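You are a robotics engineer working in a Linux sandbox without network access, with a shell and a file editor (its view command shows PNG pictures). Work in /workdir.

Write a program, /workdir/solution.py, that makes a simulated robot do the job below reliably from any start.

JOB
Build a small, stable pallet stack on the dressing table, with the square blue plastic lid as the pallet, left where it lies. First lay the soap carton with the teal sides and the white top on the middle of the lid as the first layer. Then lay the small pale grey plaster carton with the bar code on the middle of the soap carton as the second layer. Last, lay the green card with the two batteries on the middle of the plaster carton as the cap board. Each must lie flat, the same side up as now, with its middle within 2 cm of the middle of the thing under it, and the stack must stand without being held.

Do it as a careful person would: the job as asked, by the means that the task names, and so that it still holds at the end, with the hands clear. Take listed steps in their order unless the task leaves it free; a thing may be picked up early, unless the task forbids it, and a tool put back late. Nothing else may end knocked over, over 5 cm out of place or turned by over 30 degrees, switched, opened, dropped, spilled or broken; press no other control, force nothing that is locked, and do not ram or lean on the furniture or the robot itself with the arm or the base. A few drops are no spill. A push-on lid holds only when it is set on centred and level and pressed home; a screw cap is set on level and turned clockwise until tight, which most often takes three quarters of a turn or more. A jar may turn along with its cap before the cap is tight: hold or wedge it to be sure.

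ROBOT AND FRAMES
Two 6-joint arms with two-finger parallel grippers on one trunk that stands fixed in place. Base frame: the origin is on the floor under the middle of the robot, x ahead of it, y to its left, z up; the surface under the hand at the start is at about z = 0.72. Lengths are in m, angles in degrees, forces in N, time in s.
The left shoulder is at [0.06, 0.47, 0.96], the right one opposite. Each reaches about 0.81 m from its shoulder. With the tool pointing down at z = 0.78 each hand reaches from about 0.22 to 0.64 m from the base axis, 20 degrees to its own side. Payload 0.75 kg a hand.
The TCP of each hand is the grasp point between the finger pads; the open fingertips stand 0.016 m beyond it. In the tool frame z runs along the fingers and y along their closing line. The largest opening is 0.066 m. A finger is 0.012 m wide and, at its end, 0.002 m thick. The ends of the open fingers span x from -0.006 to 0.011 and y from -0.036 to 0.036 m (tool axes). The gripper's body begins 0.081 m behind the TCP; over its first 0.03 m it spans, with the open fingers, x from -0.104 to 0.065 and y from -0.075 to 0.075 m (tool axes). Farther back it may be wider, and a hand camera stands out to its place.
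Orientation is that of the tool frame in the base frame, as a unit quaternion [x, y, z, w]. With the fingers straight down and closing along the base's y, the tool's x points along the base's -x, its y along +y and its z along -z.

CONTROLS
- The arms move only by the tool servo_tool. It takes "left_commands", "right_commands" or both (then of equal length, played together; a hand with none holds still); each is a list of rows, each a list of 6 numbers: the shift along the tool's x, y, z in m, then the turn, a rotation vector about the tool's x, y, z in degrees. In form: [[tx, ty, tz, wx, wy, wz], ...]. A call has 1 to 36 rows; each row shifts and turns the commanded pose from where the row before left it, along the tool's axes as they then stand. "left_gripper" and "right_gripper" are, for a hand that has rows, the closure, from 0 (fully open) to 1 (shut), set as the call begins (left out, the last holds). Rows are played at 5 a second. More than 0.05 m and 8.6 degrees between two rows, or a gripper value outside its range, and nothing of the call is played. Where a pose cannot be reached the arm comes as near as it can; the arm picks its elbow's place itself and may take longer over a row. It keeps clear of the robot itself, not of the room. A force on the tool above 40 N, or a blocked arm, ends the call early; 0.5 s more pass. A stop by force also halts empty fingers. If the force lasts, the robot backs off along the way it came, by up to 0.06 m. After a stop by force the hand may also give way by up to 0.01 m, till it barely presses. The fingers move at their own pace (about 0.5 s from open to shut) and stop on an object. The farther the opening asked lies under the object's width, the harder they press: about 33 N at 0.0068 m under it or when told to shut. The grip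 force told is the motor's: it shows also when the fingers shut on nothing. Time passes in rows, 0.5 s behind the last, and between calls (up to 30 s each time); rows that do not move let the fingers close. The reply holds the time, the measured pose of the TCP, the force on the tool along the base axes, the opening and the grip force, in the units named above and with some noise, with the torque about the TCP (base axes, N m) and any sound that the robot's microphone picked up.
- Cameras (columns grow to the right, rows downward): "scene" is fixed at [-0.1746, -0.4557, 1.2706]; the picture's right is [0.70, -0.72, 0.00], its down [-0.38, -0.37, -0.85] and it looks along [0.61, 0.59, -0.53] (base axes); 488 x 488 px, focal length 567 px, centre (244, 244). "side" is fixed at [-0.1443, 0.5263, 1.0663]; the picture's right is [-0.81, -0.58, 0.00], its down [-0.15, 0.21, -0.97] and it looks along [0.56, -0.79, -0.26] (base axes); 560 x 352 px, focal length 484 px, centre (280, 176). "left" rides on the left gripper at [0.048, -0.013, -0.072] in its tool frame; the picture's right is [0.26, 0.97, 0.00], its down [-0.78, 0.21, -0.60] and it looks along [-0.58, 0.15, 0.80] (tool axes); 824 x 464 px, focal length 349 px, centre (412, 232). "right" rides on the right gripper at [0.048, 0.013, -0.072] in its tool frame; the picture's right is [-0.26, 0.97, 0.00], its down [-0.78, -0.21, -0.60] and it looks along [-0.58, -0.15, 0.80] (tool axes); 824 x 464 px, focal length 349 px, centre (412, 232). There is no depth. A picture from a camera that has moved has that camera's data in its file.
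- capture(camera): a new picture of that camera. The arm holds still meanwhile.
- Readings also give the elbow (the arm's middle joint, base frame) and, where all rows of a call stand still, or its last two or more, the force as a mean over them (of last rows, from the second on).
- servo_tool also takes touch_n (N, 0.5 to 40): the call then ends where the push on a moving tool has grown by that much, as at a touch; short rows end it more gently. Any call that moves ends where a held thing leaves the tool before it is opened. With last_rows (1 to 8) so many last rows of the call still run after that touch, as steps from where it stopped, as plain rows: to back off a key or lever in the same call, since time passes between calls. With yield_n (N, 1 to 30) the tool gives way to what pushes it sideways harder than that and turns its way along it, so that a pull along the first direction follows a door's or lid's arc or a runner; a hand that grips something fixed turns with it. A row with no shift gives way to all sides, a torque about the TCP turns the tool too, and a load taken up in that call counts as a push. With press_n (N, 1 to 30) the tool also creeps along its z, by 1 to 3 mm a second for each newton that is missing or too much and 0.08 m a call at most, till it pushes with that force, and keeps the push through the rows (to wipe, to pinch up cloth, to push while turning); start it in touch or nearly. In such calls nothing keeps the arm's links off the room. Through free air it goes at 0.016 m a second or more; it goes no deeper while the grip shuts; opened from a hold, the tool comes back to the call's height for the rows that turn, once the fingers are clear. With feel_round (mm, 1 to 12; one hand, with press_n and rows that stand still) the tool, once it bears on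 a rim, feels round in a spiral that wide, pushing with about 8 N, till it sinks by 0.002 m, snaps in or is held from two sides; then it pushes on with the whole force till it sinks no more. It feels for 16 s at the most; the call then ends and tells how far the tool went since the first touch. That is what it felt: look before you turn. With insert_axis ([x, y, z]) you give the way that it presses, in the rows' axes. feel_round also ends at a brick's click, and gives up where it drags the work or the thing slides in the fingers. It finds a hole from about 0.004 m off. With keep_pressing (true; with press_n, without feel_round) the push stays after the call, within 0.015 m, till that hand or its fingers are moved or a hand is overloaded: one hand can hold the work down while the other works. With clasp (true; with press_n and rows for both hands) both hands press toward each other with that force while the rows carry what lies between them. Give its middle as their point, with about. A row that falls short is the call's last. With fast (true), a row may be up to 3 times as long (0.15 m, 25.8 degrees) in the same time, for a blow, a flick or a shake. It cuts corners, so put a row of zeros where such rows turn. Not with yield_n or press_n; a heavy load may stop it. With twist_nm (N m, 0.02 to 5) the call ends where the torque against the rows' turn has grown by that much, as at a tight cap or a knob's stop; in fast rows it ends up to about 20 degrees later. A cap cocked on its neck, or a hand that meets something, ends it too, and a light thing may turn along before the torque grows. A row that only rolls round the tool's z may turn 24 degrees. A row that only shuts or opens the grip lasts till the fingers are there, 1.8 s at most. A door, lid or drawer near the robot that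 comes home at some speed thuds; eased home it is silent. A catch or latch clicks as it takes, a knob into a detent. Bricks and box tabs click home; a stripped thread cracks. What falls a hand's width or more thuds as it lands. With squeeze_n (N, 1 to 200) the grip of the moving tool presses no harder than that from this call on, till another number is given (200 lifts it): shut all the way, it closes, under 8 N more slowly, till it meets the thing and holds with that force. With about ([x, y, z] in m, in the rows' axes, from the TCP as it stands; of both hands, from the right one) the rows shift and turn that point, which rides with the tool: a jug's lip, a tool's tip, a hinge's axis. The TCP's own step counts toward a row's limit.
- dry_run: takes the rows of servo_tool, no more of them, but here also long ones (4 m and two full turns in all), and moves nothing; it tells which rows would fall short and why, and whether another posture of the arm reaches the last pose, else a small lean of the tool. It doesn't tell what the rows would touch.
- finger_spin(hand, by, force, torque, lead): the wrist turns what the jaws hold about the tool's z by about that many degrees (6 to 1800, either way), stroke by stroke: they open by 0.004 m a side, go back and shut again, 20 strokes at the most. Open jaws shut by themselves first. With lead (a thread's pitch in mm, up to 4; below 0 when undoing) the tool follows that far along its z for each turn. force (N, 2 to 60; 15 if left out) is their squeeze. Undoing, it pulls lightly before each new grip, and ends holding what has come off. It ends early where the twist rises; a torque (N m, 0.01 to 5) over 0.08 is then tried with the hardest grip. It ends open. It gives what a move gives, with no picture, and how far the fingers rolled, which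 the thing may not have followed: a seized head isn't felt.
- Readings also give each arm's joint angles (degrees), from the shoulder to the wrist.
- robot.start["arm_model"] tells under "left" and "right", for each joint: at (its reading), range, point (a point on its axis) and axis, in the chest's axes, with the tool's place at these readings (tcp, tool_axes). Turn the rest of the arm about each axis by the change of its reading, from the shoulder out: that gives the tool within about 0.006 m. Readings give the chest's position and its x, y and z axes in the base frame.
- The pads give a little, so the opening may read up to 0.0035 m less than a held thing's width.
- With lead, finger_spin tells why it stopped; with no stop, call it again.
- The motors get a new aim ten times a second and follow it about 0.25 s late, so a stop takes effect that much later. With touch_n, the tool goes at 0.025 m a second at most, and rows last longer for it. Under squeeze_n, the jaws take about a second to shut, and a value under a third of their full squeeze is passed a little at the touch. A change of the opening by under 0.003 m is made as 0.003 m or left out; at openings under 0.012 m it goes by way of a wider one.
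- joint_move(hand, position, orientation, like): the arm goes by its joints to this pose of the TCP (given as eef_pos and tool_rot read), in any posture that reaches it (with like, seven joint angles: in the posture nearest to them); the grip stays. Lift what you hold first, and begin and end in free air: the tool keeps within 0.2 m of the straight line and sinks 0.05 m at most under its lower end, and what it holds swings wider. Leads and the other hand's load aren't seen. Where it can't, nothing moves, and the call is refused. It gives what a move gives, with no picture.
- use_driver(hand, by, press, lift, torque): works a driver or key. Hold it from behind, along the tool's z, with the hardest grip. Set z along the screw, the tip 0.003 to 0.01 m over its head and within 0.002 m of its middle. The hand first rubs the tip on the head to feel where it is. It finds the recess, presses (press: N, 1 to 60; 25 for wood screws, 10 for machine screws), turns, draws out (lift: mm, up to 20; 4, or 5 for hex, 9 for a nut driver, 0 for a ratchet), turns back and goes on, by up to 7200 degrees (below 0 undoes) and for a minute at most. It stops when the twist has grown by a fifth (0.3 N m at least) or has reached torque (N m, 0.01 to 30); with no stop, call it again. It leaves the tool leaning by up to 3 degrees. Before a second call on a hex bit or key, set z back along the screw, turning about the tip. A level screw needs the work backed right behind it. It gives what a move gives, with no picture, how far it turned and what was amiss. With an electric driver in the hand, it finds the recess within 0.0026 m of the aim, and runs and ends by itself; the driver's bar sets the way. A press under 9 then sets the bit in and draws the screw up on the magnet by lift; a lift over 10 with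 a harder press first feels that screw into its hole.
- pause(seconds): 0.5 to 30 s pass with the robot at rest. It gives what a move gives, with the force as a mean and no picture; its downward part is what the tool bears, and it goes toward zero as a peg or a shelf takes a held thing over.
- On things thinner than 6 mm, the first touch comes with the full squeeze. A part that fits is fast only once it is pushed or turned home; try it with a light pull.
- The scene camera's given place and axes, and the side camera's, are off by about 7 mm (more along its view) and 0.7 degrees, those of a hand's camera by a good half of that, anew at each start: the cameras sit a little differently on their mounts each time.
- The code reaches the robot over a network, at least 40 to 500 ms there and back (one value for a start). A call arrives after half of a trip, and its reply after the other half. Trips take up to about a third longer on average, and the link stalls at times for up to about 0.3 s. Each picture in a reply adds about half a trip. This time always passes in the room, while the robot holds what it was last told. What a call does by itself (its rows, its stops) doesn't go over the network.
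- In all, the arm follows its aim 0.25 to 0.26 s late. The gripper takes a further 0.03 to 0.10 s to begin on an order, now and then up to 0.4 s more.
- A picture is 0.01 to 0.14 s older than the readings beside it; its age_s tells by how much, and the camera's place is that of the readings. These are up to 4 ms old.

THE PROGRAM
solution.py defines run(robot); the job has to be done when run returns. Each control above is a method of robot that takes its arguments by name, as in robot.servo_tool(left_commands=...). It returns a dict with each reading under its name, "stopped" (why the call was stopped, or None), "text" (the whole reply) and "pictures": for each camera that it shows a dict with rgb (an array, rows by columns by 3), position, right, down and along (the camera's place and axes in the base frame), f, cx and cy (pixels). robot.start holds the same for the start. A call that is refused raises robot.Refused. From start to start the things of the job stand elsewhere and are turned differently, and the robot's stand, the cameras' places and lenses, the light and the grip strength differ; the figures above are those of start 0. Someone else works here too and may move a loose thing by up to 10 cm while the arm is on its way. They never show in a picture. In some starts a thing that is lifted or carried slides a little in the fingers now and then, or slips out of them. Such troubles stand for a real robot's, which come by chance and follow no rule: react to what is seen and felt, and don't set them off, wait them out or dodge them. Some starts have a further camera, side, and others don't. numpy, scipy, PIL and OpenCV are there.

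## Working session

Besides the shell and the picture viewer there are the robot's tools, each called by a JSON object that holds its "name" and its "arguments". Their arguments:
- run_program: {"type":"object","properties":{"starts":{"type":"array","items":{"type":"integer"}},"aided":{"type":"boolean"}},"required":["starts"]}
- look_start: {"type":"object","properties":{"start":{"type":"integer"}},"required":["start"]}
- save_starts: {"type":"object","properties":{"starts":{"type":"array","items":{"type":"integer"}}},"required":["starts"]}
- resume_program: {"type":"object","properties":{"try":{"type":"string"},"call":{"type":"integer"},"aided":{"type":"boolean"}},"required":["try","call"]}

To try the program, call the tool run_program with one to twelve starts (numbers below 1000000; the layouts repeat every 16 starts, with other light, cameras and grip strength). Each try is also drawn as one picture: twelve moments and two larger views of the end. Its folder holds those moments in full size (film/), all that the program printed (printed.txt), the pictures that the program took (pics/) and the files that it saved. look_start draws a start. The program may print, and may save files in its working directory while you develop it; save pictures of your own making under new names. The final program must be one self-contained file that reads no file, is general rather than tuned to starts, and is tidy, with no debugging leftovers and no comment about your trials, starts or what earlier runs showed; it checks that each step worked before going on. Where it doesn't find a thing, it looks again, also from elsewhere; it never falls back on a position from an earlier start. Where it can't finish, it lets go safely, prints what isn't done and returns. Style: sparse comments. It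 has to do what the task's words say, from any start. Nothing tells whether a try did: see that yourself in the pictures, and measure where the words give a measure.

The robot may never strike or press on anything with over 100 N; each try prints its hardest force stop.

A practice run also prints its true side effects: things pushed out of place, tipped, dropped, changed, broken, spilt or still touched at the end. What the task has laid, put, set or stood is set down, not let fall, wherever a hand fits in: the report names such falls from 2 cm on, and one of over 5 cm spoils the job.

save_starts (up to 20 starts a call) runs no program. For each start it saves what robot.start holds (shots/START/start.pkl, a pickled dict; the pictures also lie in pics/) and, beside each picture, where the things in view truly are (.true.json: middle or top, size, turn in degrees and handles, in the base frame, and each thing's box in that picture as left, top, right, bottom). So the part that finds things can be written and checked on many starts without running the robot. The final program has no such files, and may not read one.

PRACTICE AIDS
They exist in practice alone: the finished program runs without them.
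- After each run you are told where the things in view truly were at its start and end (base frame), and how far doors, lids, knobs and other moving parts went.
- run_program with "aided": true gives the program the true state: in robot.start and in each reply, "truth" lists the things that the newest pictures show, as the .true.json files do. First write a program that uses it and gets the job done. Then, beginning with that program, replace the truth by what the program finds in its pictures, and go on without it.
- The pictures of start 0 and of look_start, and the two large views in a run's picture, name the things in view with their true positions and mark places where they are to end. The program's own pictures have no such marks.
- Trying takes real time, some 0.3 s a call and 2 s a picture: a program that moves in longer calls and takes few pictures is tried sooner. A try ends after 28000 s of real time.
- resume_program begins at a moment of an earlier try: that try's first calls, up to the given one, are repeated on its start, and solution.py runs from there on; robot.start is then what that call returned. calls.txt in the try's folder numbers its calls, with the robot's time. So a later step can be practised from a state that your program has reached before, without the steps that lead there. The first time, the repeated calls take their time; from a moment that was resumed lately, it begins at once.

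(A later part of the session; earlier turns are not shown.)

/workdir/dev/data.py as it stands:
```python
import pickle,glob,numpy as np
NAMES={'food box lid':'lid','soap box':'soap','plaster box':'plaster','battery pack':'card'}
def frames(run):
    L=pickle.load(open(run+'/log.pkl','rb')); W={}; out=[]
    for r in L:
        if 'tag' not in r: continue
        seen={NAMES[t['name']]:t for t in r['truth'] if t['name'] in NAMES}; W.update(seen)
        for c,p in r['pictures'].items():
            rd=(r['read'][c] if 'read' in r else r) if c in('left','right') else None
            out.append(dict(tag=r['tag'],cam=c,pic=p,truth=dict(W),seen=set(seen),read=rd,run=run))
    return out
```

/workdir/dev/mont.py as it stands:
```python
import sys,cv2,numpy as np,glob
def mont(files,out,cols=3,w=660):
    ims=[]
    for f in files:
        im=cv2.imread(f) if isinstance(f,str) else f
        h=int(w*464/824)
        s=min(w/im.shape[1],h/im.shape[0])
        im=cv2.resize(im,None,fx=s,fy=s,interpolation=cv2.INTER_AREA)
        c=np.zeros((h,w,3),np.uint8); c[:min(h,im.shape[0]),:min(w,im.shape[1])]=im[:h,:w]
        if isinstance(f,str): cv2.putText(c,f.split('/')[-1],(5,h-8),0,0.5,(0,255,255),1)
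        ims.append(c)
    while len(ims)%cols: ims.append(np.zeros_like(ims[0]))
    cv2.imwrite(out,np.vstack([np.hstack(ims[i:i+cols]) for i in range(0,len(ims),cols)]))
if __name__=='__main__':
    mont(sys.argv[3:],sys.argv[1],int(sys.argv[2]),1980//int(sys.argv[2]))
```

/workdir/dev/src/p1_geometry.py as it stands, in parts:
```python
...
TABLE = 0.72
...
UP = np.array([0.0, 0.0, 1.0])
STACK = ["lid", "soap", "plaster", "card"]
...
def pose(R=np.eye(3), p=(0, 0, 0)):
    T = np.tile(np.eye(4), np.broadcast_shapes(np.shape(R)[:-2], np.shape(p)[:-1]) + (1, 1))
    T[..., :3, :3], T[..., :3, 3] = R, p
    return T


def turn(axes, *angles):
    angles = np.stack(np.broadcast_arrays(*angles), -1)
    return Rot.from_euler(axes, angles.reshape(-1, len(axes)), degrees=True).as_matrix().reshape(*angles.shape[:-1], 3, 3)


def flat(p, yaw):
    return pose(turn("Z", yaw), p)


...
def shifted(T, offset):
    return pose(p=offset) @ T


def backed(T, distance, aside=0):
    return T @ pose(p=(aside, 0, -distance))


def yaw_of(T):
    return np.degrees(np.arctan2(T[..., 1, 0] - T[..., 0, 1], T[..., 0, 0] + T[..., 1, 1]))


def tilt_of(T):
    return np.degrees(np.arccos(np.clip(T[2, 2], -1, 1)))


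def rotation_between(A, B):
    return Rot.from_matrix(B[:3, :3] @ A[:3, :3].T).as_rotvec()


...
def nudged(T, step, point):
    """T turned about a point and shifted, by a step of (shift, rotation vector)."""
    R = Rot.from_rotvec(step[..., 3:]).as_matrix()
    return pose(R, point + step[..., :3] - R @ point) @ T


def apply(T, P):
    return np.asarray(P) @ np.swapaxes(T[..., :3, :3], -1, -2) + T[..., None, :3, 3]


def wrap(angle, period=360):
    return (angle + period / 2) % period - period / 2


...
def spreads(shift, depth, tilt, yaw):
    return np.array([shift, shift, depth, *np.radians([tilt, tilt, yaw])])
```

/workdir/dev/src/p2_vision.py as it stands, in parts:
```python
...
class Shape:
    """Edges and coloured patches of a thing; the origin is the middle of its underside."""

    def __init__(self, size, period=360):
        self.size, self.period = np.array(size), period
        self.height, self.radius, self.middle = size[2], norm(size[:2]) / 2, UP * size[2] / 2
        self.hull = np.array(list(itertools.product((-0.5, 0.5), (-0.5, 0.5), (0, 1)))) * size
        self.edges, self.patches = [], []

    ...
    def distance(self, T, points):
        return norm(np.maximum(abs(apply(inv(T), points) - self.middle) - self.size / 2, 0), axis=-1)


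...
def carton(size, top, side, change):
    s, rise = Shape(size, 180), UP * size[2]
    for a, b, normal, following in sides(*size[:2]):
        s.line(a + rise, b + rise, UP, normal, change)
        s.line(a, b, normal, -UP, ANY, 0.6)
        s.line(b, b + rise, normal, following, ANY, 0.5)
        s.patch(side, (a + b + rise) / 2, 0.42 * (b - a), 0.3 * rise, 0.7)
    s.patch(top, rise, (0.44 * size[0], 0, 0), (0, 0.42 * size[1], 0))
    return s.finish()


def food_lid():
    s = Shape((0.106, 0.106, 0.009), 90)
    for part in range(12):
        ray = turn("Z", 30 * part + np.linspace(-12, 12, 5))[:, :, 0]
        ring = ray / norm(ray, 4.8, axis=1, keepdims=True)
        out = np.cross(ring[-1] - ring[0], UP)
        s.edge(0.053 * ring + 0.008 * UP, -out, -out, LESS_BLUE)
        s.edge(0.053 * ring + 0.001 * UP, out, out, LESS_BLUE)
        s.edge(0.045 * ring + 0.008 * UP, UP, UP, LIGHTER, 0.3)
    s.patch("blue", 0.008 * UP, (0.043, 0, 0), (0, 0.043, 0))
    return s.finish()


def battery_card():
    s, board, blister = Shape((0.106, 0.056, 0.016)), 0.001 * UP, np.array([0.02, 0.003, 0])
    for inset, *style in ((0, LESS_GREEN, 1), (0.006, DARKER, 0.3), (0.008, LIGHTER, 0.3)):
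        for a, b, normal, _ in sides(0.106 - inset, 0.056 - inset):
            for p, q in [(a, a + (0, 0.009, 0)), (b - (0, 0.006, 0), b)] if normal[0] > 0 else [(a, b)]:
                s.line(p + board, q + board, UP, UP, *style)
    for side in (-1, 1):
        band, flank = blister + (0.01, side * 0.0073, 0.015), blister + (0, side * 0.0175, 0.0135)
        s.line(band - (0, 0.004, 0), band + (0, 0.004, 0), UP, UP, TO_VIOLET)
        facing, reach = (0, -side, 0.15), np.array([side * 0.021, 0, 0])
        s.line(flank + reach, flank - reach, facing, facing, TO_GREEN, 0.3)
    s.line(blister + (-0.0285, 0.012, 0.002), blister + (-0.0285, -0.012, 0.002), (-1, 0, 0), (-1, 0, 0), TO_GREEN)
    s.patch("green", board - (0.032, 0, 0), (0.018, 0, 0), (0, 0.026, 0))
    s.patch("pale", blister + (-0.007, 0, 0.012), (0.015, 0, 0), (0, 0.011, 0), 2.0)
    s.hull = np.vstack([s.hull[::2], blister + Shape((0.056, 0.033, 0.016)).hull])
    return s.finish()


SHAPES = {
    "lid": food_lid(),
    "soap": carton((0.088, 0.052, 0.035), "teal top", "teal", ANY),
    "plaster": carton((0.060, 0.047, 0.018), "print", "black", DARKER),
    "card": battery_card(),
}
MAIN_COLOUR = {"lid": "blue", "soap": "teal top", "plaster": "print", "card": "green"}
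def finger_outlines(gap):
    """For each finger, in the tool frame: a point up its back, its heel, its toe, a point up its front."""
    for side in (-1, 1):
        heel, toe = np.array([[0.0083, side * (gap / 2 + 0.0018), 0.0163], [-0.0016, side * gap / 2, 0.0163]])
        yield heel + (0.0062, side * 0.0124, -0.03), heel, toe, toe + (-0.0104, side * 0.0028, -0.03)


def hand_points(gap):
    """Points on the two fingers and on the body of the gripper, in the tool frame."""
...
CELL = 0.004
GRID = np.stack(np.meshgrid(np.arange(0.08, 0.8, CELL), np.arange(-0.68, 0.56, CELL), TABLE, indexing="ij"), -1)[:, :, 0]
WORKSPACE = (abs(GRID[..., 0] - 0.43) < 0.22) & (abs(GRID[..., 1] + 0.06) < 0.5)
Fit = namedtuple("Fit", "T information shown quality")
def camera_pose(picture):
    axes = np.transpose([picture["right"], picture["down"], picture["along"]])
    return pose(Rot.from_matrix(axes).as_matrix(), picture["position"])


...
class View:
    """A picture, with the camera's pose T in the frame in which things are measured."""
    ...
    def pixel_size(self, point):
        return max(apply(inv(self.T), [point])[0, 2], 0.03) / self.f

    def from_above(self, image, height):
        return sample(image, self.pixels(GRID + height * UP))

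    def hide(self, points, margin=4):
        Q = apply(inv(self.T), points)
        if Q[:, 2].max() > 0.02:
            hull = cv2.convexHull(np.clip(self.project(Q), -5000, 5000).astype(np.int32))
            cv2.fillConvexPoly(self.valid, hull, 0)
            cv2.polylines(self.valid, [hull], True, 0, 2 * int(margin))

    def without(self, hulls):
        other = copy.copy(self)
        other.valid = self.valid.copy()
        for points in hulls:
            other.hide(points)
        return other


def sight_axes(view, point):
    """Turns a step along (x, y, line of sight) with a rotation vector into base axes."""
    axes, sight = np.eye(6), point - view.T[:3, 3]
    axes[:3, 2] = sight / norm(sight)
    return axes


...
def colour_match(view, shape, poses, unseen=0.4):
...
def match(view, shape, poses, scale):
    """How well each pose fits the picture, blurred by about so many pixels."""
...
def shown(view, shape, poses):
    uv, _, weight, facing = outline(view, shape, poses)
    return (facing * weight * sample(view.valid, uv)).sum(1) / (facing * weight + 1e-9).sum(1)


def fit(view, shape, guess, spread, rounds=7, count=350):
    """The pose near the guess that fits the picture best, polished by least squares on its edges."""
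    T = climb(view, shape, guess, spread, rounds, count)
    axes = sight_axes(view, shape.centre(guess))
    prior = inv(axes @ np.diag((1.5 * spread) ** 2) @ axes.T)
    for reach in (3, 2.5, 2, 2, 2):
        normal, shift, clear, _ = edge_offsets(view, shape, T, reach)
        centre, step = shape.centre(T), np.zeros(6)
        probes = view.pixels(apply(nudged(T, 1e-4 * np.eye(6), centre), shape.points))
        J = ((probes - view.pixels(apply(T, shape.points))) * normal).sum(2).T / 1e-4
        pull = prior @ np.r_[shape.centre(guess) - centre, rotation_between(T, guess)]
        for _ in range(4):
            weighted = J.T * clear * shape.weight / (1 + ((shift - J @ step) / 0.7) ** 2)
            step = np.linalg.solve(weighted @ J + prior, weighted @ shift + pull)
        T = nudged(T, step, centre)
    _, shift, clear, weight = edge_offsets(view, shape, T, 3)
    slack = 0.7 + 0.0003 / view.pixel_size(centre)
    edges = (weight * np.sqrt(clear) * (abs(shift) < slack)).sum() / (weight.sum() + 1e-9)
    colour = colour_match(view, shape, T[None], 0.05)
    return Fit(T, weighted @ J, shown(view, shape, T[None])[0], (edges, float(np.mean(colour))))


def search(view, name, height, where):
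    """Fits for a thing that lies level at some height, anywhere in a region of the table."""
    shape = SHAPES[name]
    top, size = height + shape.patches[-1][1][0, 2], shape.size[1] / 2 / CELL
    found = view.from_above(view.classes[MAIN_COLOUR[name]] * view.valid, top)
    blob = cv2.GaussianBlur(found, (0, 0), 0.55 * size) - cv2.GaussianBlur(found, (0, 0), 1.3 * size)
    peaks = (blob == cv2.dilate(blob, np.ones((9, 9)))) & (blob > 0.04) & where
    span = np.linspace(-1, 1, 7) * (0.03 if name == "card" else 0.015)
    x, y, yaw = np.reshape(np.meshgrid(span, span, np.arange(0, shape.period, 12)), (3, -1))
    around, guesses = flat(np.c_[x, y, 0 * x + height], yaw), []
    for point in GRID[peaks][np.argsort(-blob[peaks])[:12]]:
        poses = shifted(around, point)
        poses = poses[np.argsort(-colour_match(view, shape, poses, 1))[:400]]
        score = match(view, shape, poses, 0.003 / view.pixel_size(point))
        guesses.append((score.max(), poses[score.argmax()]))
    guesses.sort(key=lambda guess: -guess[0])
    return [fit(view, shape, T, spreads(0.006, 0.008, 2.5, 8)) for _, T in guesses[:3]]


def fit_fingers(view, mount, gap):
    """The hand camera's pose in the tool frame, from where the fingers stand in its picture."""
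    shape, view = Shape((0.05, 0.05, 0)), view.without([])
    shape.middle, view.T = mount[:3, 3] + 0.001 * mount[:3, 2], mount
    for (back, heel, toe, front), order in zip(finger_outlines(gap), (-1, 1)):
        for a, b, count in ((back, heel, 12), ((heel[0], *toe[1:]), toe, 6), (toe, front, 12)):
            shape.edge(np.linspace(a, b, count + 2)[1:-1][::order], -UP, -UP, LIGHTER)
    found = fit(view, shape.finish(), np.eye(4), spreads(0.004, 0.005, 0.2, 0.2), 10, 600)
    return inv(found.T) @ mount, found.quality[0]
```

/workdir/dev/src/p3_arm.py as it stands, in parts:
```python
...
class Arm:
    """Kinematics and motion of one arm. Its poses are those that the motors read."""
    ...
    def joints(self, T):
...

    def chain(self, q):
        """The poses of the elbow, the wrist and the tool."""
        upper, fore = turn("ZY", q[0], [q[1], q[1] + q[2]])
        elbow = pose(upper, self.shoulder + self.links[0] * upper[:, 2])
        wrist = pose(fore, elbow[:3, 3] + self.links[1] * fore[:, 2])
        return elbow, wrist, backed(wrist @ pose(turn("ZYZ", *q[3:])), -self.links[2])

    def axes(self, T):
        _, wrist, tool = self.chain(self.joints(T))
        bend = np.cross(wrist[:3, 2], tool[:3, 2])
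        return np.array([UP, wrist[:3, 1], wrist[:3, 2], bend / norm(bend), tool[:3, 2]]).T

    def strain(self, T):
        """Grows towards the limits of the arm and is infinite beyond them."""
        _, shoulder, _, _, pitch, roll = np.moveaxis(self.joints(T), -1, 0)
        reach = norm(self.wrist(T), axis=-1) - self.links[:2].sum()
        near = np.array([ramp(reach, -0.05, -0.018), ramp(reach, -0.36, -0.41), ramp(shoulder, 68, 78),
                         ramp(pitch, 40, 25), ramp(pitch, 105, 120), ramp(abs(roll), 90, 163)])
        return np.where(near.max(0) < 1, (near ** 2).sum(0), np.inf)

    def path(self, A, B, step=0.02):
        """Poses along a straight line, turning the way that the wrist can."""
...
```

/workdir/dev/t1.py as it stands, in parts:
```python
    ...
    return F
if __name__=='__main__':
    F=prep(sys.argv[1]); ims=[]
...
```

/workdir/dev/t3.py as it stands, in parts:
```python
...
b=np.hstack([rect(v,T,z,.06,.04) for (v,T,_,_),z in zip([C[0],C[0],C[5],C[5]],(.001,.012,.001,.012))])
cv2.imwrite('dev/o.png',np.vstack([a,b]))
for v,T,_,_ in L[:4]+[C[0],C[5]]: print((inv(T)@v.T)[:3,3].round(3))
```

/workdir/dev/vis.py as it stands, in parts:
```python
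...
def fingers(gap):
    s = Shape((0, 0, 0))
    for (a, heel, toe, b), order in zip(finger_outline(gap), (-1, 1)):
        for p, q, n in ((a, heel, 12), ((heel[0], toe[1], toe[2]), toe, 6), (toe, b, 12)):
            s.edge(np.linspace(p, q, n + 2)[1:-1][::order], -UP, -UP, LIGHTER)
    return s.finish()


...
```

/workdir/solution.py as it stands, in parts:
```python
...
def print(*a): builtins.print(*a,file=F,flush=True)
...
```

```bash
cd /workdir; cat > dev/t8.py <<'E'
import sys,pickle,glob,numpy as np,time,json
sys.path.insert(0,'dev')
from data import NAMES
exec(''.join(open(f'dev/src/{f}').read() for f in('p1_geometry.py','p2_vision.py','p3_arm.py')))
def tpose(k,t): return flat(np.array(t['centre'])-SHAPES[k].middle,t['yaw'])
OUT=[]
for i in range(16):
    S=pickle.load(open(f'shots/{i}/start.pkl','rb')); W={}
    for f in glob.glob(f'shots/{i}/pics/*.true.json'):
        for t in json.load(open(f))['things']:
            if t['name'] in NAMES: W[NAMES[t['name']]]=t
    for c,p in S['pictures'].items():
        v=View(c,p)
        if c in('left','right'):
            T=pose(Rot.from_quat(S[c+'_tool_rot']).as_matrix(),S[c+'_eef_pos']); gap=S[c+'_finger_gap']; M,q=fit_fingers(v,inv(T)@v.T,gap); v.T=T@M
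            for a,heel,toe,b in finger_outlines(gap): v.hide(apply(T,[heel,toe,heel+2.0*(a-heel),toe+2.4*(b-toe),a+(0.012,0,-0.02)]))
        for k in SHAPES:
            T0=tpose(k,W[k]); seen=set()
            for f in search(v,k,0,WORKSPACE):
                key=tuple((f.T[:2,3]*300).round())
                if key in seen: continue
                seen.add(key)
                d=norm(f.T[:2,3]-T0[:2,3]); dy=wrap(yaw_of(f.T)-yaw_of(T0),SHAPES[k].period)
                OUT.append((k,c,i,d<0.06 and abs(dy)<10,f.shown,*f.quality,d,dy,tilt_of(f.T),f.T[2,3]-TABLE))
pickle.dump(OUT,open('dev/q.pkl','wb'))
for k in SHAPES:
    print(k)
    T=[o for o in OUT if o[0]==k and o[3] and o[4]>.5]; F=[o for o in OUT if o[0]==k and not o[3] and o[4]>.5]
    fmt=lambda o:f'{o[2]}{o[1][:2]}:v{o[4]:.1f} e{o[5]:.2f} c{o[6]:.2f} d{o[7]*1e3:.0f}'
    print('  true worst',len(T),' | '.join(map(fmt,sorted(T,key=lambda o:o[5]*o[6])[:12])))
    print('  true med',np.median([o[5:7] for o in T],0))
    print('  false best',' | '.join(map(fmt,sorted(F,key=lambda o:-o[5]*o[6])[:10])))
    print('  scene missed',[i for i in range(16) if not any(o[2]==i and o[1]=='scene' for o in T)])
E
python3 dev/t8.py
```

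```text
lid
  true worst 44 14sc:v1.0 e0.93 c0.42 d36 | 14si:v1.0 e0.88 c0.58 d12 | 0si:v1.0 e0.87 c0.69 d14 | 7ri:v0.7 e1.00 c0.60 d13 | 8ri:v0.5 e1.00 c0.62 d24 | 3si:v1.0 e0.69 c0.96 d19 | 15sc:v1.0 e0.87 c0.78 d9 | 14ri:v0.8 e0.99 c0.69 d31 | 2sc:v1.0 e0.71 c1.00 d18 | 5sc:v1.0 e0.95 c0.77 d7 | 9si:v1.0 e0.74 c1.00 d11 | 12si:v1.0 e0.78 c0.97 d36
  true med [0.87868806 0.99911594]
  false best 9si:v1.0 e0.55 c0.60 d266 | 0si:v1.0 e0.44 c0.72 d253 | 14si:v1.0 e0.57 c0.51 d236 | 11ri:v0.6 e0.43 c0.54 d162 | 3si:v1.0 e0.53 c0.39 d180 | 13le:v0.5 e0.45 c0.44 d315 | 11sc:v1.0 e0.37 c0.49 d142 | 5sc:v1.0 e0.40 c0.43 d260 | 5si:v1.0 e0.39 c0.44 d209 | 11si:v1.0 e0.32 c0.52 d110
  scene missed []
soap
  true worst 47 11si:v1.0 e0.37 c0.68 d37 | 2si:v1.0 e0.84 c0.77 d6 | 2si:v1.0 e0.85 c0.78 d5 | 13si:v1.0 e0.87 c0.81 d11 | 7si:v1.0 e0.93 c0.78 d8 | 7si:v1.0 e0.93 c0.78 d6 | 2le:v1.0 e0.99 c0.75 d31 | 14si:v1.0 e1.00 c0.74 d13 | 7le:v0.9 e0.88 c0.86 d14 | 6sc:v1.0 e0.86 c0.88 d20 | 0sc:v1.0 e0.96 c0.79 d15 | 8le:v1.0 e0.85 c0.90 d10
  true med [0.97626705 0.87561987]
  false best 14sc:v1.0 e0.95 c0.80 d61 | 14sc:v1.0 e0.95 c0.80 d61 | 13sc:v1.0 e0.69 c0.89 d305 | 8ri:v0.7 e0.64 c0.90 d288 | 7le:v0.6 e0.82 c0.68 d164 | 0ri:v1.0 e0.56 c0.99 d281 | 14si:v1.0 e0.55 c0.99 d229 | 11ri:v0.9 e0.57 c0.95 d170 | 4si:v1.0 e0.56 c0.96 d338 | 4ri:v0.9 e0.53 c1.00 d308
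  scene missed [14, 15]
plaster
  true worst 46 14le:v1.0 e0.26 c0.77 d41 | 7le:v0.9 e0.30 c0.85 d23 | 4sc:v1.0 e0.85 c0.96 d17 | 0le:v0.5 e0.90 c0.91 d7 | 12si:v1.0 e0.86 c0.98 d16 | 14sc:v1.0 e0.92 c0.92 d52 | 11le:v0.6 e0.90 c0.96 d13 | 8le:v0.5 e0.93 c0.94 d13 | 3le:v0.7 e0.92 c0.96 d16 | 12ri:v0.5 e0.91 c0.96 d11 | 0si:v1.0 e0.92 c0.96 d11 | 9si:v1.0 e0.90 c0.99 d7
  true med [0.95145083 0.97527677]
  false best 7le:v1.0 e0.81 c0.79 d139 | 15le:v1.0 e0.74 c0.85 d186 | 5le:v0.8 e0.71 c0.86 d187 | 13ri:v1.0 e0.65 c0.90 d334 | 6ri:v1.0 e0.67 c0.85 d125 | 7ri:v1.0 e0.83 c0.67 d297 | 2ri:v1.0 e0.79 c0.65 d316 | 9ri:v0.7 e0.54 c0.93 d450 | 8sc:v1.0 e0.63 c0.79 d175 | 9ri:v1.0 e0.76 c0.65 d321
  scene missed [11]
card
  true worst 42 3si:v1.0 e0.66 c0.67 d8 | 9si:v1.0 e0.63 c0.84 d10 | 8si:v1.0 e0.63 c0.85 d9 | 5si:v1.0 e0.60 c0.89 d6 | 12si:v1.0 e0.63 c0.87 d12 | 14si:v1.0 e0.62 c0.88 d13 | 10si:v1.0 e0.63 c0.91 d9 | 15si:v1.0 e0.71 c0.83 d2 | 5sc:v1.0 e0.70 c0.83 d10 | 11si:v1.0 e0.66 c0.90 d21 | 14sc:v1.0 e0.71 c0.86 d33 | 2sc:v1.0 e0.66 c0.95 d14
  true med [0.70279129 0.99440453]
  false best 8si:v1.0 e0.53 c0.62 d9 | 12si:v1.0 e0.58 c0.54 d25 | 14si:v1.0 e0.37 c0.83 d47 | 11si:v1.0 e0.56 c0.48 d15 | 10si:v1.0 e0.54 c0.44 d19 | 13si:v1.0 e0.49 c0.48 d402 | 12sc:v0.7 e0.24 c0.90 d157 | 9si:v1.0 e0.36 c0.54 d31 | 5si:v1.0 e0.35 c0.56 d26 | 11sc:v1.0 e0.32 c0.40 d247
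  scene missed []
```

```bash
cd /workdir/dev/src; python3 - <<'E'
import re
s=open('p1_geometry.py').read()
s=s.replace('''    R = Rot.from_rotvec(step[..., 3:]).as_matrix()
    return pose(R, point + step[..., :3] - R @ point) @ T
''','''    R = Rot.from_rotvec(step[..., 3:].reshape(-1, 3)).as_matrix().reshape(*step.shape[:-1], 3, 3)
    return pose(R, point + step[..., :3]) @ shifted(T, -point)
''')
open('p1_geometry.py','w').write(s)
s=open('p3_arm.py').read()
a=s.index('    def chain'); b=s.index('    def strain')
s=s[:a]+'''    def chain(self, q):
        """The poses of the elbow, the wrist and the tool."""
        waist, shoulder, bend, *hand = np.moveaxis(q, -1, 0)
        elbow = backed(pose(turn("ZY", waist, shoulder), self.shoulder), -self.links[0])
        wrist = backed(elbow @ pose(turn("Y", bend)), -self.links[1])
        return elbow, wrist, backed(wrist @ pose(turn("ZYZ", *hand)), -self.links[2])

    def errors(self, T):
        """How the tool's true pose moves with the arm's errors: a shift, and a turn about each joint."""
        _, wrist, tool = self.chain(self.joints(T))
        fore, hand = wrist[..., :3, 2], tool[..., :3, 2]
        basis = np.zeros(T.shape[:-2] + (6, 8))
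        basis[..., :3, :3] = np.eye(3)
        basis[..., 3:, 3:] = np.stack([UP + 0 * fore, wrist[..., :3, 1], fore, np.cross(fore, hand), hand], -1)
        return basis

'''+s[b:]
open('p3_arm.py','w').write(s)
s=open('p2_vision.py').read()
s=s.replace('''    def __init__(self, size, period=360):
        self.size, self.period = np.array(size), period
''','''    def __init__(self, size, period=360, crisp=1.0):
        self.size, self.period, self.crisp = np.array(size), period, crisp
''')
s=s.replace('Shape(size, 180)','Shape(size, 180, 0.95)').replace('Shape((0.106, 0.106, 0.009), 90)','Shape((0.106, 0.106, 0.009), 90, 0.85)').replace('Shape((0.106, 0.056, 0.016)), 0.001','Shape((0.106, 0.056, 0.016), 360, 0.75), 0.001')
s=s.replace('''    colour = colour_match(view, shape, T[None], 0.05)
    return Fit(T, weighted @ J, shown(view, shape, T[None])[0], (edges, float(np.mean(colour))))''','''    quality = edges / shape.crisp * (0.4 + 0.6 * np.mean(colour_match(view, shape, T[None], 0.05)))
    return Fit(T, weighted @ J, shown(view, shape, T[None])[0], quality)''')
s=s.replace('found.quality[0]','found.quality')
a=s.index('def search'); b=s.index('def fit_fingers')
s=s[:a]+'''def search(view, name, height, where):
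    """Fits for a thing that lies level at some height, anywhere in a region of the table."""
    shape = SHAPES[name]
    top, size = height + shape.patches[-1][1][0, 2], shape.size[1] / 2 / CELL
    found = view.from_above(view.classes[MAIN_COLOUR[name]] * view.valid, top)
    blob = where * (cv2.GaussianBlur(found, (0, 0), 0.55 * size) - cv2.GaussianBlur(found, (0, 0), 1.3 * size))
    span = np.linspace(-1, 1, 7) * (0.03 if name == "card" else 0.015)
    x, y, yaw = np.reshape(np.meshgrid(span, span, np.arange(0, shape.period, 12)), (3, -1))
    around, guesses = flat(np.c_[x, y, 0 * x + height], yaw), []
    while len(guesses) < 24 and blob.max() > 0.04:
        point = GRID[np.unravel_index(blob.argmax(), blob.shape)]
        blob[norm(GRID - point, axis=2) < 0.03] = 0
        poses = shifted(around, point)
        poses = poses[np.argsort(-colour_match(view, shape, poses, 1))[:400]]
        score = match(view, shape, poses, 0.003 / view.pixel_size(point))
        guesses.append((score.max(), poses[score.argmax()]))
    guesses.sort(key=lambda guess: -guess[0])
    return [fit(view, shape, T, spreads(0.006, 0.008, 2.5, 8)) for _, T in guesses[:4]]


'''+s[b:]
open('p2_vision.py','w').write(s)
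E
cat > p4_world.py <<'E'
# What is where

TRACKED, FOUND = 0.6, 0.76
FIT_NOISE = np.diag(spreads(0.0006, 0.0008, 0.4, 0.4) ** 2)


class World:
    """A Kalman filter over the poses of the things and the errors of the cameras and the arms."""

    def __init__(self, robot, arms):
        self.robot, self.arms = robot, arms
        self.fixed = [camera for camera in ("scene", "side") if camera in robot.start["pictures"]]
        doubts = {**{name: np.ones(6) for name in STACK}, **{camera: spreads(0.008, 0.008, 0.7, 0.7) for camera in self.fixed},
                  **{hand: np.r_[[0.005] * 3, np.radians([1, 1.5, 3, 3, 3])] for hand in arms}}
        ends = np.cumsum([len(doubt) for doubt in doubts.values()])
        self.slot = {name: slice(end - len(doubt), end) for (name, doubt), end in zip(doubts.items(), ends)}
        self.x, self.P = np.zeros(ends[-1]), np.diag(np.concatenate(list(doubts.values())) ** 2)
        self.T, self.missing = {}, set(STACK)
        self.nominal = {hand: inv(arm.T) @ camera_pose(robot.start["pictures"][hand]) for hand, arm in arms.items()}
        self.mount = {hand: (mount, 0) for hand, mount in self.nominal.items()}
        self.last = {hand: arm.T for hand, arm in arms.items()}
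        self.held = self.holder = self.hold = None

    def tool(self, arm):
        return nudged(arm.T, arm.errors(arm.T) @ self.x[self.slot[arm.name]], arm.T[:3, 3])

    def reading(self, arm, T):
        """What the motors must read for the tool truly to be at T."""
        guess = T
        for _ in range(2):
            guess = nudged(T, -arm.errors(guess) @ self.x[self.slot[arm.name]], T[..., :3, 3])
        return guess

    def loosen(self, name, doubt):
        self.P[self.slot[name], self.slot[name]] += np.diag(np.square(doubt))

    def beneath(self, name, T):
        """The highest thing that lies under the middle of this one at T."""
        under = [other for other, U in self.lying(name)
                 if U[2, 3] < T[2, 3] and SHAPES[other].distance(U, [[*T[:2, 3], U[2, 3]]])[0] < 0.008]
        return max(under, key=lambda other: self.T[other][2, 3], default=None)

    def top(self, name):
        return self.T[name][2, 3] + SHAPES[name].height if name else TABLE

    def lying(self, *but):
        return [(name, T) for name, T in self.T.items() if name not in (*but, self.held)]

    def put(self, name, T, doubt):
        """Starts afresh for a thing that has come to rest about at T."""
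        shape, slot = SHAPES[name], self.slot[name]
        yaw = yaw_of(self.T.get(name, T))
        crowded = any(SHAPES[other].distance(U, apply(T, shape.points)).min() < 0.003 for other, U in self.lying(name))
        self.T[name] = flat([*T[:2, 3], self.top(self.beneath(name, T))], yaw + wrap(yaw_of(T) - yaw, shape.period))
        self.P[slot], self.P[:, slot] = 0, 0
        self.loosen(name, spreads(doubt, 0.002, 2.5, 1000 * doubt) if crowded else spreads(doubt, 0.0005, 0.3, 1000 * doubt))
        self.missing.discard(name)

    def view(self, camera, picture):
        view = View(camera, picture)
        view.base, view.basis, view.mount, view.seen = view.T, np.eye(6), np.eye(4), {}
        if camera in self.arms:
            self.prepare_hand(view, self.arms[camera])
        view.T = self.eye(view)
        for arm in self.arms.values():
            if arm.name != camera:
                elbow, wrist, _ = arm.chain(arm.joints(arm.T))
                cube = 0.035 * np.array(list(itertools.product((-1, 1), repeat=3)))
                for part in (*(apply(self.tool(arm), points) for points in hand_points(arm.gap)),
                             np.vstack([apply(elbow, cube), apply(wrist, cube)]),
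                             np.vstack([apply(elbow, cube), arm.shoulder + cube])):
                    view.hide(part)
        return view

    def prepare_hand(self, view, arm):
        view.base = view.T @ inv(self.nominal[arm.name])
        view.basis = arm.errors(view.base)
        if self.mount[arm.name][1] < 0.9 and self.holder is not arm:
            found = fit_fingers(view, self.nominal[arm.name], arm.gap)
            if found[1] > self.mount[arm.name][1]:
                self.loosen(arm.name, [*(found[0] - self.mount[arm.name][0])[:3, 3], 0, 0, 0, 0, 0])
                self.mount[arm.name] = found
        view.T = view.mount = self.mount[arm.name][0]
        for back, heel, toe, front in finger_outlines(arm.gap):
            view.hide([heel, toe, heel + 2 * (back - heel), toe + 2.4 * (front - toe), back + (0.012, 0, -0.02)])
        before, self.last[arm.name] = self.last[arm.name], view.base
        way = norm(view.base[:3, 3] - before[:3, 3]) + 0.1 * norm(rotation_between(before, view.base))
        self.loosen(arm.name, np.sqrt(way + 0.005) * np.r_[[0.005] * 3, np.radians([0.5, 0.5, 0.8, 0.8, 0.8])])

    def eye(self, view):
        return nudged(view.base, view.basis @ self.x[self.slot[view.camera]], view.base[:3, 3]) @ view.mount

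    def clear_view(self, view, name, centre=None):
        """The view with the things masked that may hide this one."""
        view.T, hulls = self.eye(view), []
        for other, T in self.T.items():
            middle = SHAPES[other].centre(T)
            if other == name or other in self.missing:
                continue
            if centre is None or other == self.held:
                hides = name not in self.T or other == self.held or self.beneath(name, self.T[name]) != other
            elif norm(middle[:2] - centre[:2]) < 0.05:
                hides = middle[2] > centre[2]
            else:
                hides = norm(middle - view.T[:3, 3]) < norm(centre - view.T[:3, 3])
            if hides:
                hulls.append(apply(T, SHAPES[other].hull))
        return view.without(hulls)

    def jacobian(self, view, name):
        lever = np.eye(6)
        lever[:3, 3:] = np.cross(np.eye(3), SHAPES[name].centre(self.T[name]) - view.base[:3, 3]).T
        H = np.zeros((6, len(self.x)))
        H[:, self.slot[name]], H[:, self.slot[view.camera]] = np.eye(6), -lever @ view.basis
        return H

    def update(self, view, name, found):
        """Takes in a fit, unless it is too far from what was expected."""
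        shape, T, H = SHAPES[name], self.T[name], self.jacobian(view, name)
        surprise = np.r_[shape.centre(found.T) - shape.centre(T), rotation_between(T, found.T)]
        S = H @ self.P @ H.T + 4 * inv(found.information + np.eye(6)) + FIT_NOISE
        if surprise @ np.linalg.solve(S, surprise) > 30:
            return False
        gain = np.linalg.solve(S, H @ self.P).T
        self.x += gain @ surprise
        self.P -= gain @ S @ gain.T
        for other, U in self.T.items():
            self.T[other] = nudged(U, self.x[self.slot[other]], SHAPES[other].centre(U))
            self.x[self.slot[other]] = 0
        self.missing.discard(name)
        return True

    def track(self, view, name):
        """True if the thing is where it should be, False if it is not, None if the view can't tell."""
        shape, T = SHAPES[name], self.T[name]
        centre = shape.centre(T)
        view = self.clear_view(view, name, centre)
        share = shown(view, shape, T[None])[0]
        if share < 0.2:
            return None
        self.loosen(name, spreads(0.0003, 0, 0, 0.2))
        H = inv(sight_axes(view, centre)) @ self.jacobian(view, name)
        spread = np.sqrt(np.diag(H @ self.P @ H.T)) + spreads(0.001, 0.001, 0.5, 0.7)
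        found = fit(view, shape, T, spread)
        if found.quality > TRACKED and found.shown > 0.2 and self.update(view, name, found):
            return True
        if share < 0.45:
            return None
        found = max(found, fit(view, shape, T, spread + spreads(0.006, 0.002, 1, 6), 9, 600), key=lambda f: f.quality)
        if found.quality > FOUND and found.shown > 0.45:
            self.loosen(name, spreads(0.01, 0.001, 1, 10))
            return self.update(view, name, found) or None
        return False if share > 0.6 and found.quality < TRACKED else None

    def find(self, view, name, near=0.16):
        """Searches the view for a thing, on the table and on the other things."""
        clear = self.clear_view(view, name)
        where = WORKSPACE & (norm(GRID[..., :2] - self.T[name][:2, 3], axis=2) < near) if name in self.T else WORKSPACE
        fits = search(clear, name, 0, where)
        if name in self.T and name != "lid":
            for other, T in self.lying(name):
                on_top = norm(GRID[..., :2] - T[:2, 3], axis=2) < SHAPES[other].radius
                if STACK.index(other) < STACK.index(name) and other not in self.missing:
                    uncovered = view.without([apply(self.T[self.held], SHAPES[self.held].hull)] if self.held else [])
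                    fits += search(uncovered, name, self.top(other) - TABLE, where & on_top)
        best = max((f for f in fits if f.shown > 0.55), key=lambda f: f.quality * f.shown ** 0.2, default=None)
        if best and best.quality > FOUND:
            self.put(name, best.T, 0.03)
            view.seen[name] = self.track(view, name) or None
        return bool(view.seen.get(name))

    def feel(self, view):
        """Measures how the held thing sits in the fingers."""
        view, shape = view.without([]), SHAPES[self.held]
        view.T = view.mount
        for scale in (1, 3):
            spread = np.r_[0.003 * scale, 0.001, 0.002 * scale, np.radians([1.5, 4 * scale, 1.5])]
            found = fit(view, shape, self.hold, spread, 8, 500)
            if found.quality > TRACKED and found.shown > 0.3:
                self.hold = found.T
                return True
        return None

    def look(self, camera, picture=None):
        view = self.view(camera, picture or self.robot.capture(camera=camera)["pictures"][camera])
        if self.held:
            if camera == self.holder.name:
                view.seen[self.held] = self.feel(view)
            self.T[self.held] = self.tool(self.holder) @ self.hold
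        for name in sorted(dict(self.lying()), key=lambda name: (name in self.missing, -self.T[name][2, 3])):
            if self.held:
                self.T[self.held] = self.tool(self.holder) @ self.hold
            view.seen[name] = self.track(view, name)
        return view

    def take(self, arm, name):
        self.held, self.holder, self.hold = name, arm, inv(self.tool(arm)) @ self.T[name]

    def release(self):
        name, T = self.held, self.tool(self.holder) @ self.hold
        self.held = self.holder = self.hold = None
        self.T[name] = T
        self.put(name, T, 0.004)


E
cd /workdir; cat > dev/replay.py <<'E'
import sys,pickle,glob,numpy as np,time,json
sys.path.insert(0,'dev')
from data import NAMES
exec(''.join(open(f'dev/src/{f}').read() for f in('p1_geometry.py','p2_vision.py','p3_arm.py','p4_world.py')))
np.set_printoptions(precision=1,suppress=True,linewidth=200)
def tpose(k,t): return flat(np.array(t['centre'])-SHAPES[k].middle,t['yaw'])
FITS=[]; _fit=fit
def fit(view,shape,*a):
    f=_fit(view,shape,*a); FITS.append((next((k for k,s in SHAPES.items() if s is shape),'fingers'),f)); return f
def replay(run,verbose=True):
    L=pickle.load(open(run+'/log.pkl','rb'))
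    class R: start=L[0]
    arms={h:Arm(R,h) for h in('left','right')}; w=World(R,arms); TR={}; out=[]
    for r in L:
        if 'tag' not in r: arms[r['hand']].take(r); continue
        TR.update({NAMES[t['name']]:t for t in r['truth'] if t['name'] in NAMES})
        tag=r['tag'].split()
        for c in sorted(r['pictures'],key=['scene','side','left','right'].index):
            if tag[0]=='shut' and arms[c].gap>.02: w.take(arms[c],tag[1])
            if w.held and (tag[0]=='open' or w.holder.gap<.02 or w.holder.gap>.062): w.release()
            FITS.clear(); t=time.time(); v=w.look(c,r['pictures'][c]); q={k:f for k,f in FITS}
            for k in STACK:
                if (k not in w.T and c=='scene') or v.seen.get(k) is False:
                    ok=w.find(v,k); v.seen[k]='F' if ok else 'X'
            s=f"{r['tag'][:14]:14s} {c[:2]}"
            for k in STACK:
                st={None:'-',True:'+',False:'x'}.get(v.seen.get(k),v.seen.get(k))
                e=(w.T[k][:3,3]-w.T['lid'][:3,3]-tpose(k,TR[k])[:3,3]+tpose('lid',TR['lid'])[:3,3])*1e3 if k in w.T else np.zeros(3)
                s+=f" |{st}"+(f"{q[k].quality:.2f}/{q[k].shown:.1f}" if k in q else ' '*8)+(' %3.0f%3.0f%3.0f'%tuple(e) if k!='lid' else '')
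                out.append((run,r['tag'],c,k,st,q[k].quality if k in q else None,q[k].shown if k in q else None,e,k==w.held,w.tool(w.holder) if w.held else None))
            if verbose: print(s,f'{time.time()-t:.1f}')
    return out
if __name__=='__main__':
    replay(sys.argv[1])
E
python3 dev/replay.py runs/005_start20
```

```text
start          sc |F         |X           0  0  0 |F           0 -1 -0 |F           0 -3 -0 1.8
start          si |+1.03/1.0 |-           0  0  0 |+1.02/1.0  -0  1 -1 |+0.70/0.6   1 -0 -1 0.2
start          le |-         |-           0  0  0 |-          -0  1 -1 |-           1 -0 -1 0.1
start          ri |+1.04/0.9 |-           0  0  0 |+0.93/0.3  -1  1 -1 |+0.93/1.0   1  1 -1 0.3
plan soap      sc |+1.10/1.0 |X           0  0  0 |+0.96/1.0  -1  1 -1 |+0.93/1.0   1  0 -1 0.5
look soap      le |+1.02/1.0 |-           0  0  0 |+0.89/1.0  -1  2 -2 |+0.72/0.8   1  1 -1 0.2
near soap      le |+1.01/1.0 |-           0  0  0 |+0.94/0.6  -0  4 -2 |+0.71/0.7   1  1 -1 0.2
at soap        le |+0.89/0.5 |-           0  0  0 |+0.97/0.5  -0  3 -2 |-           1  1 -1 0.1Traceback (most recent call last):
  File "/workdir/dev/replay.py", line 34, in <module>
    replay(sys.argv[1])
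    ~~~~~~^^^^^^^^^^^^^
  File "/workdir/dev/replay.py", line 19, in replay
    if tag[0]=='shut' and arms[c].gap>.02: w.take(arms[c],tag[1])
                                           ~~~~~~^^^^^^^^^^^^^^^^
  File "<string>", line 734, in take
KeyError: 'soap'
```

```bash
cd /workdir; cat > dev/t9.py <<'E'
import sys; sys.path.insert(0,'dev')
from replay import *
from mont import mont
L=pickle.load(open('runs/005_start20/log.pkl','rb'))
class R: start=L[0]
arms={h:Arm(R,h) for h in('left','right')}; w=World(R,arms); ims=[]
for c,p in L[0]['pictures'].items():
    v=w.look(c,p)
    if c=='scene':
        w.find(v,'lid'); print([(f.T[:3,3]*1e3,f.quality,f.shown) for f in search(w.clear_view(v,'soap'),'soap',0,WORKSPACE)])
    im=p['rgb'][...,::-1].copy(); im[v.valid<.5]//=2; im[v.valid<.5,2]+=80; ims.append(im)
mont(ims,'dev/o.png',2,900)
E
python3 dev/t9.py
```

```text
[(array([643.3,  82.6, 721.6]), np.float64(0.3151036914706768), np.float64(0.999999999056572)), (array([643.5,  82.9, 721.4]), np.float64(0.3014084754832288), np.float64(0.9999999990566869)), (array([643.8,  92.8, 720.9]), np.float64(0.2999214983315281), np.float64(0.9999999990540495)), (array([ 640.3, -141.1,  721.5]), np.float64(0.1682446990152094), np.float64(0.9999999991726313))]
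```

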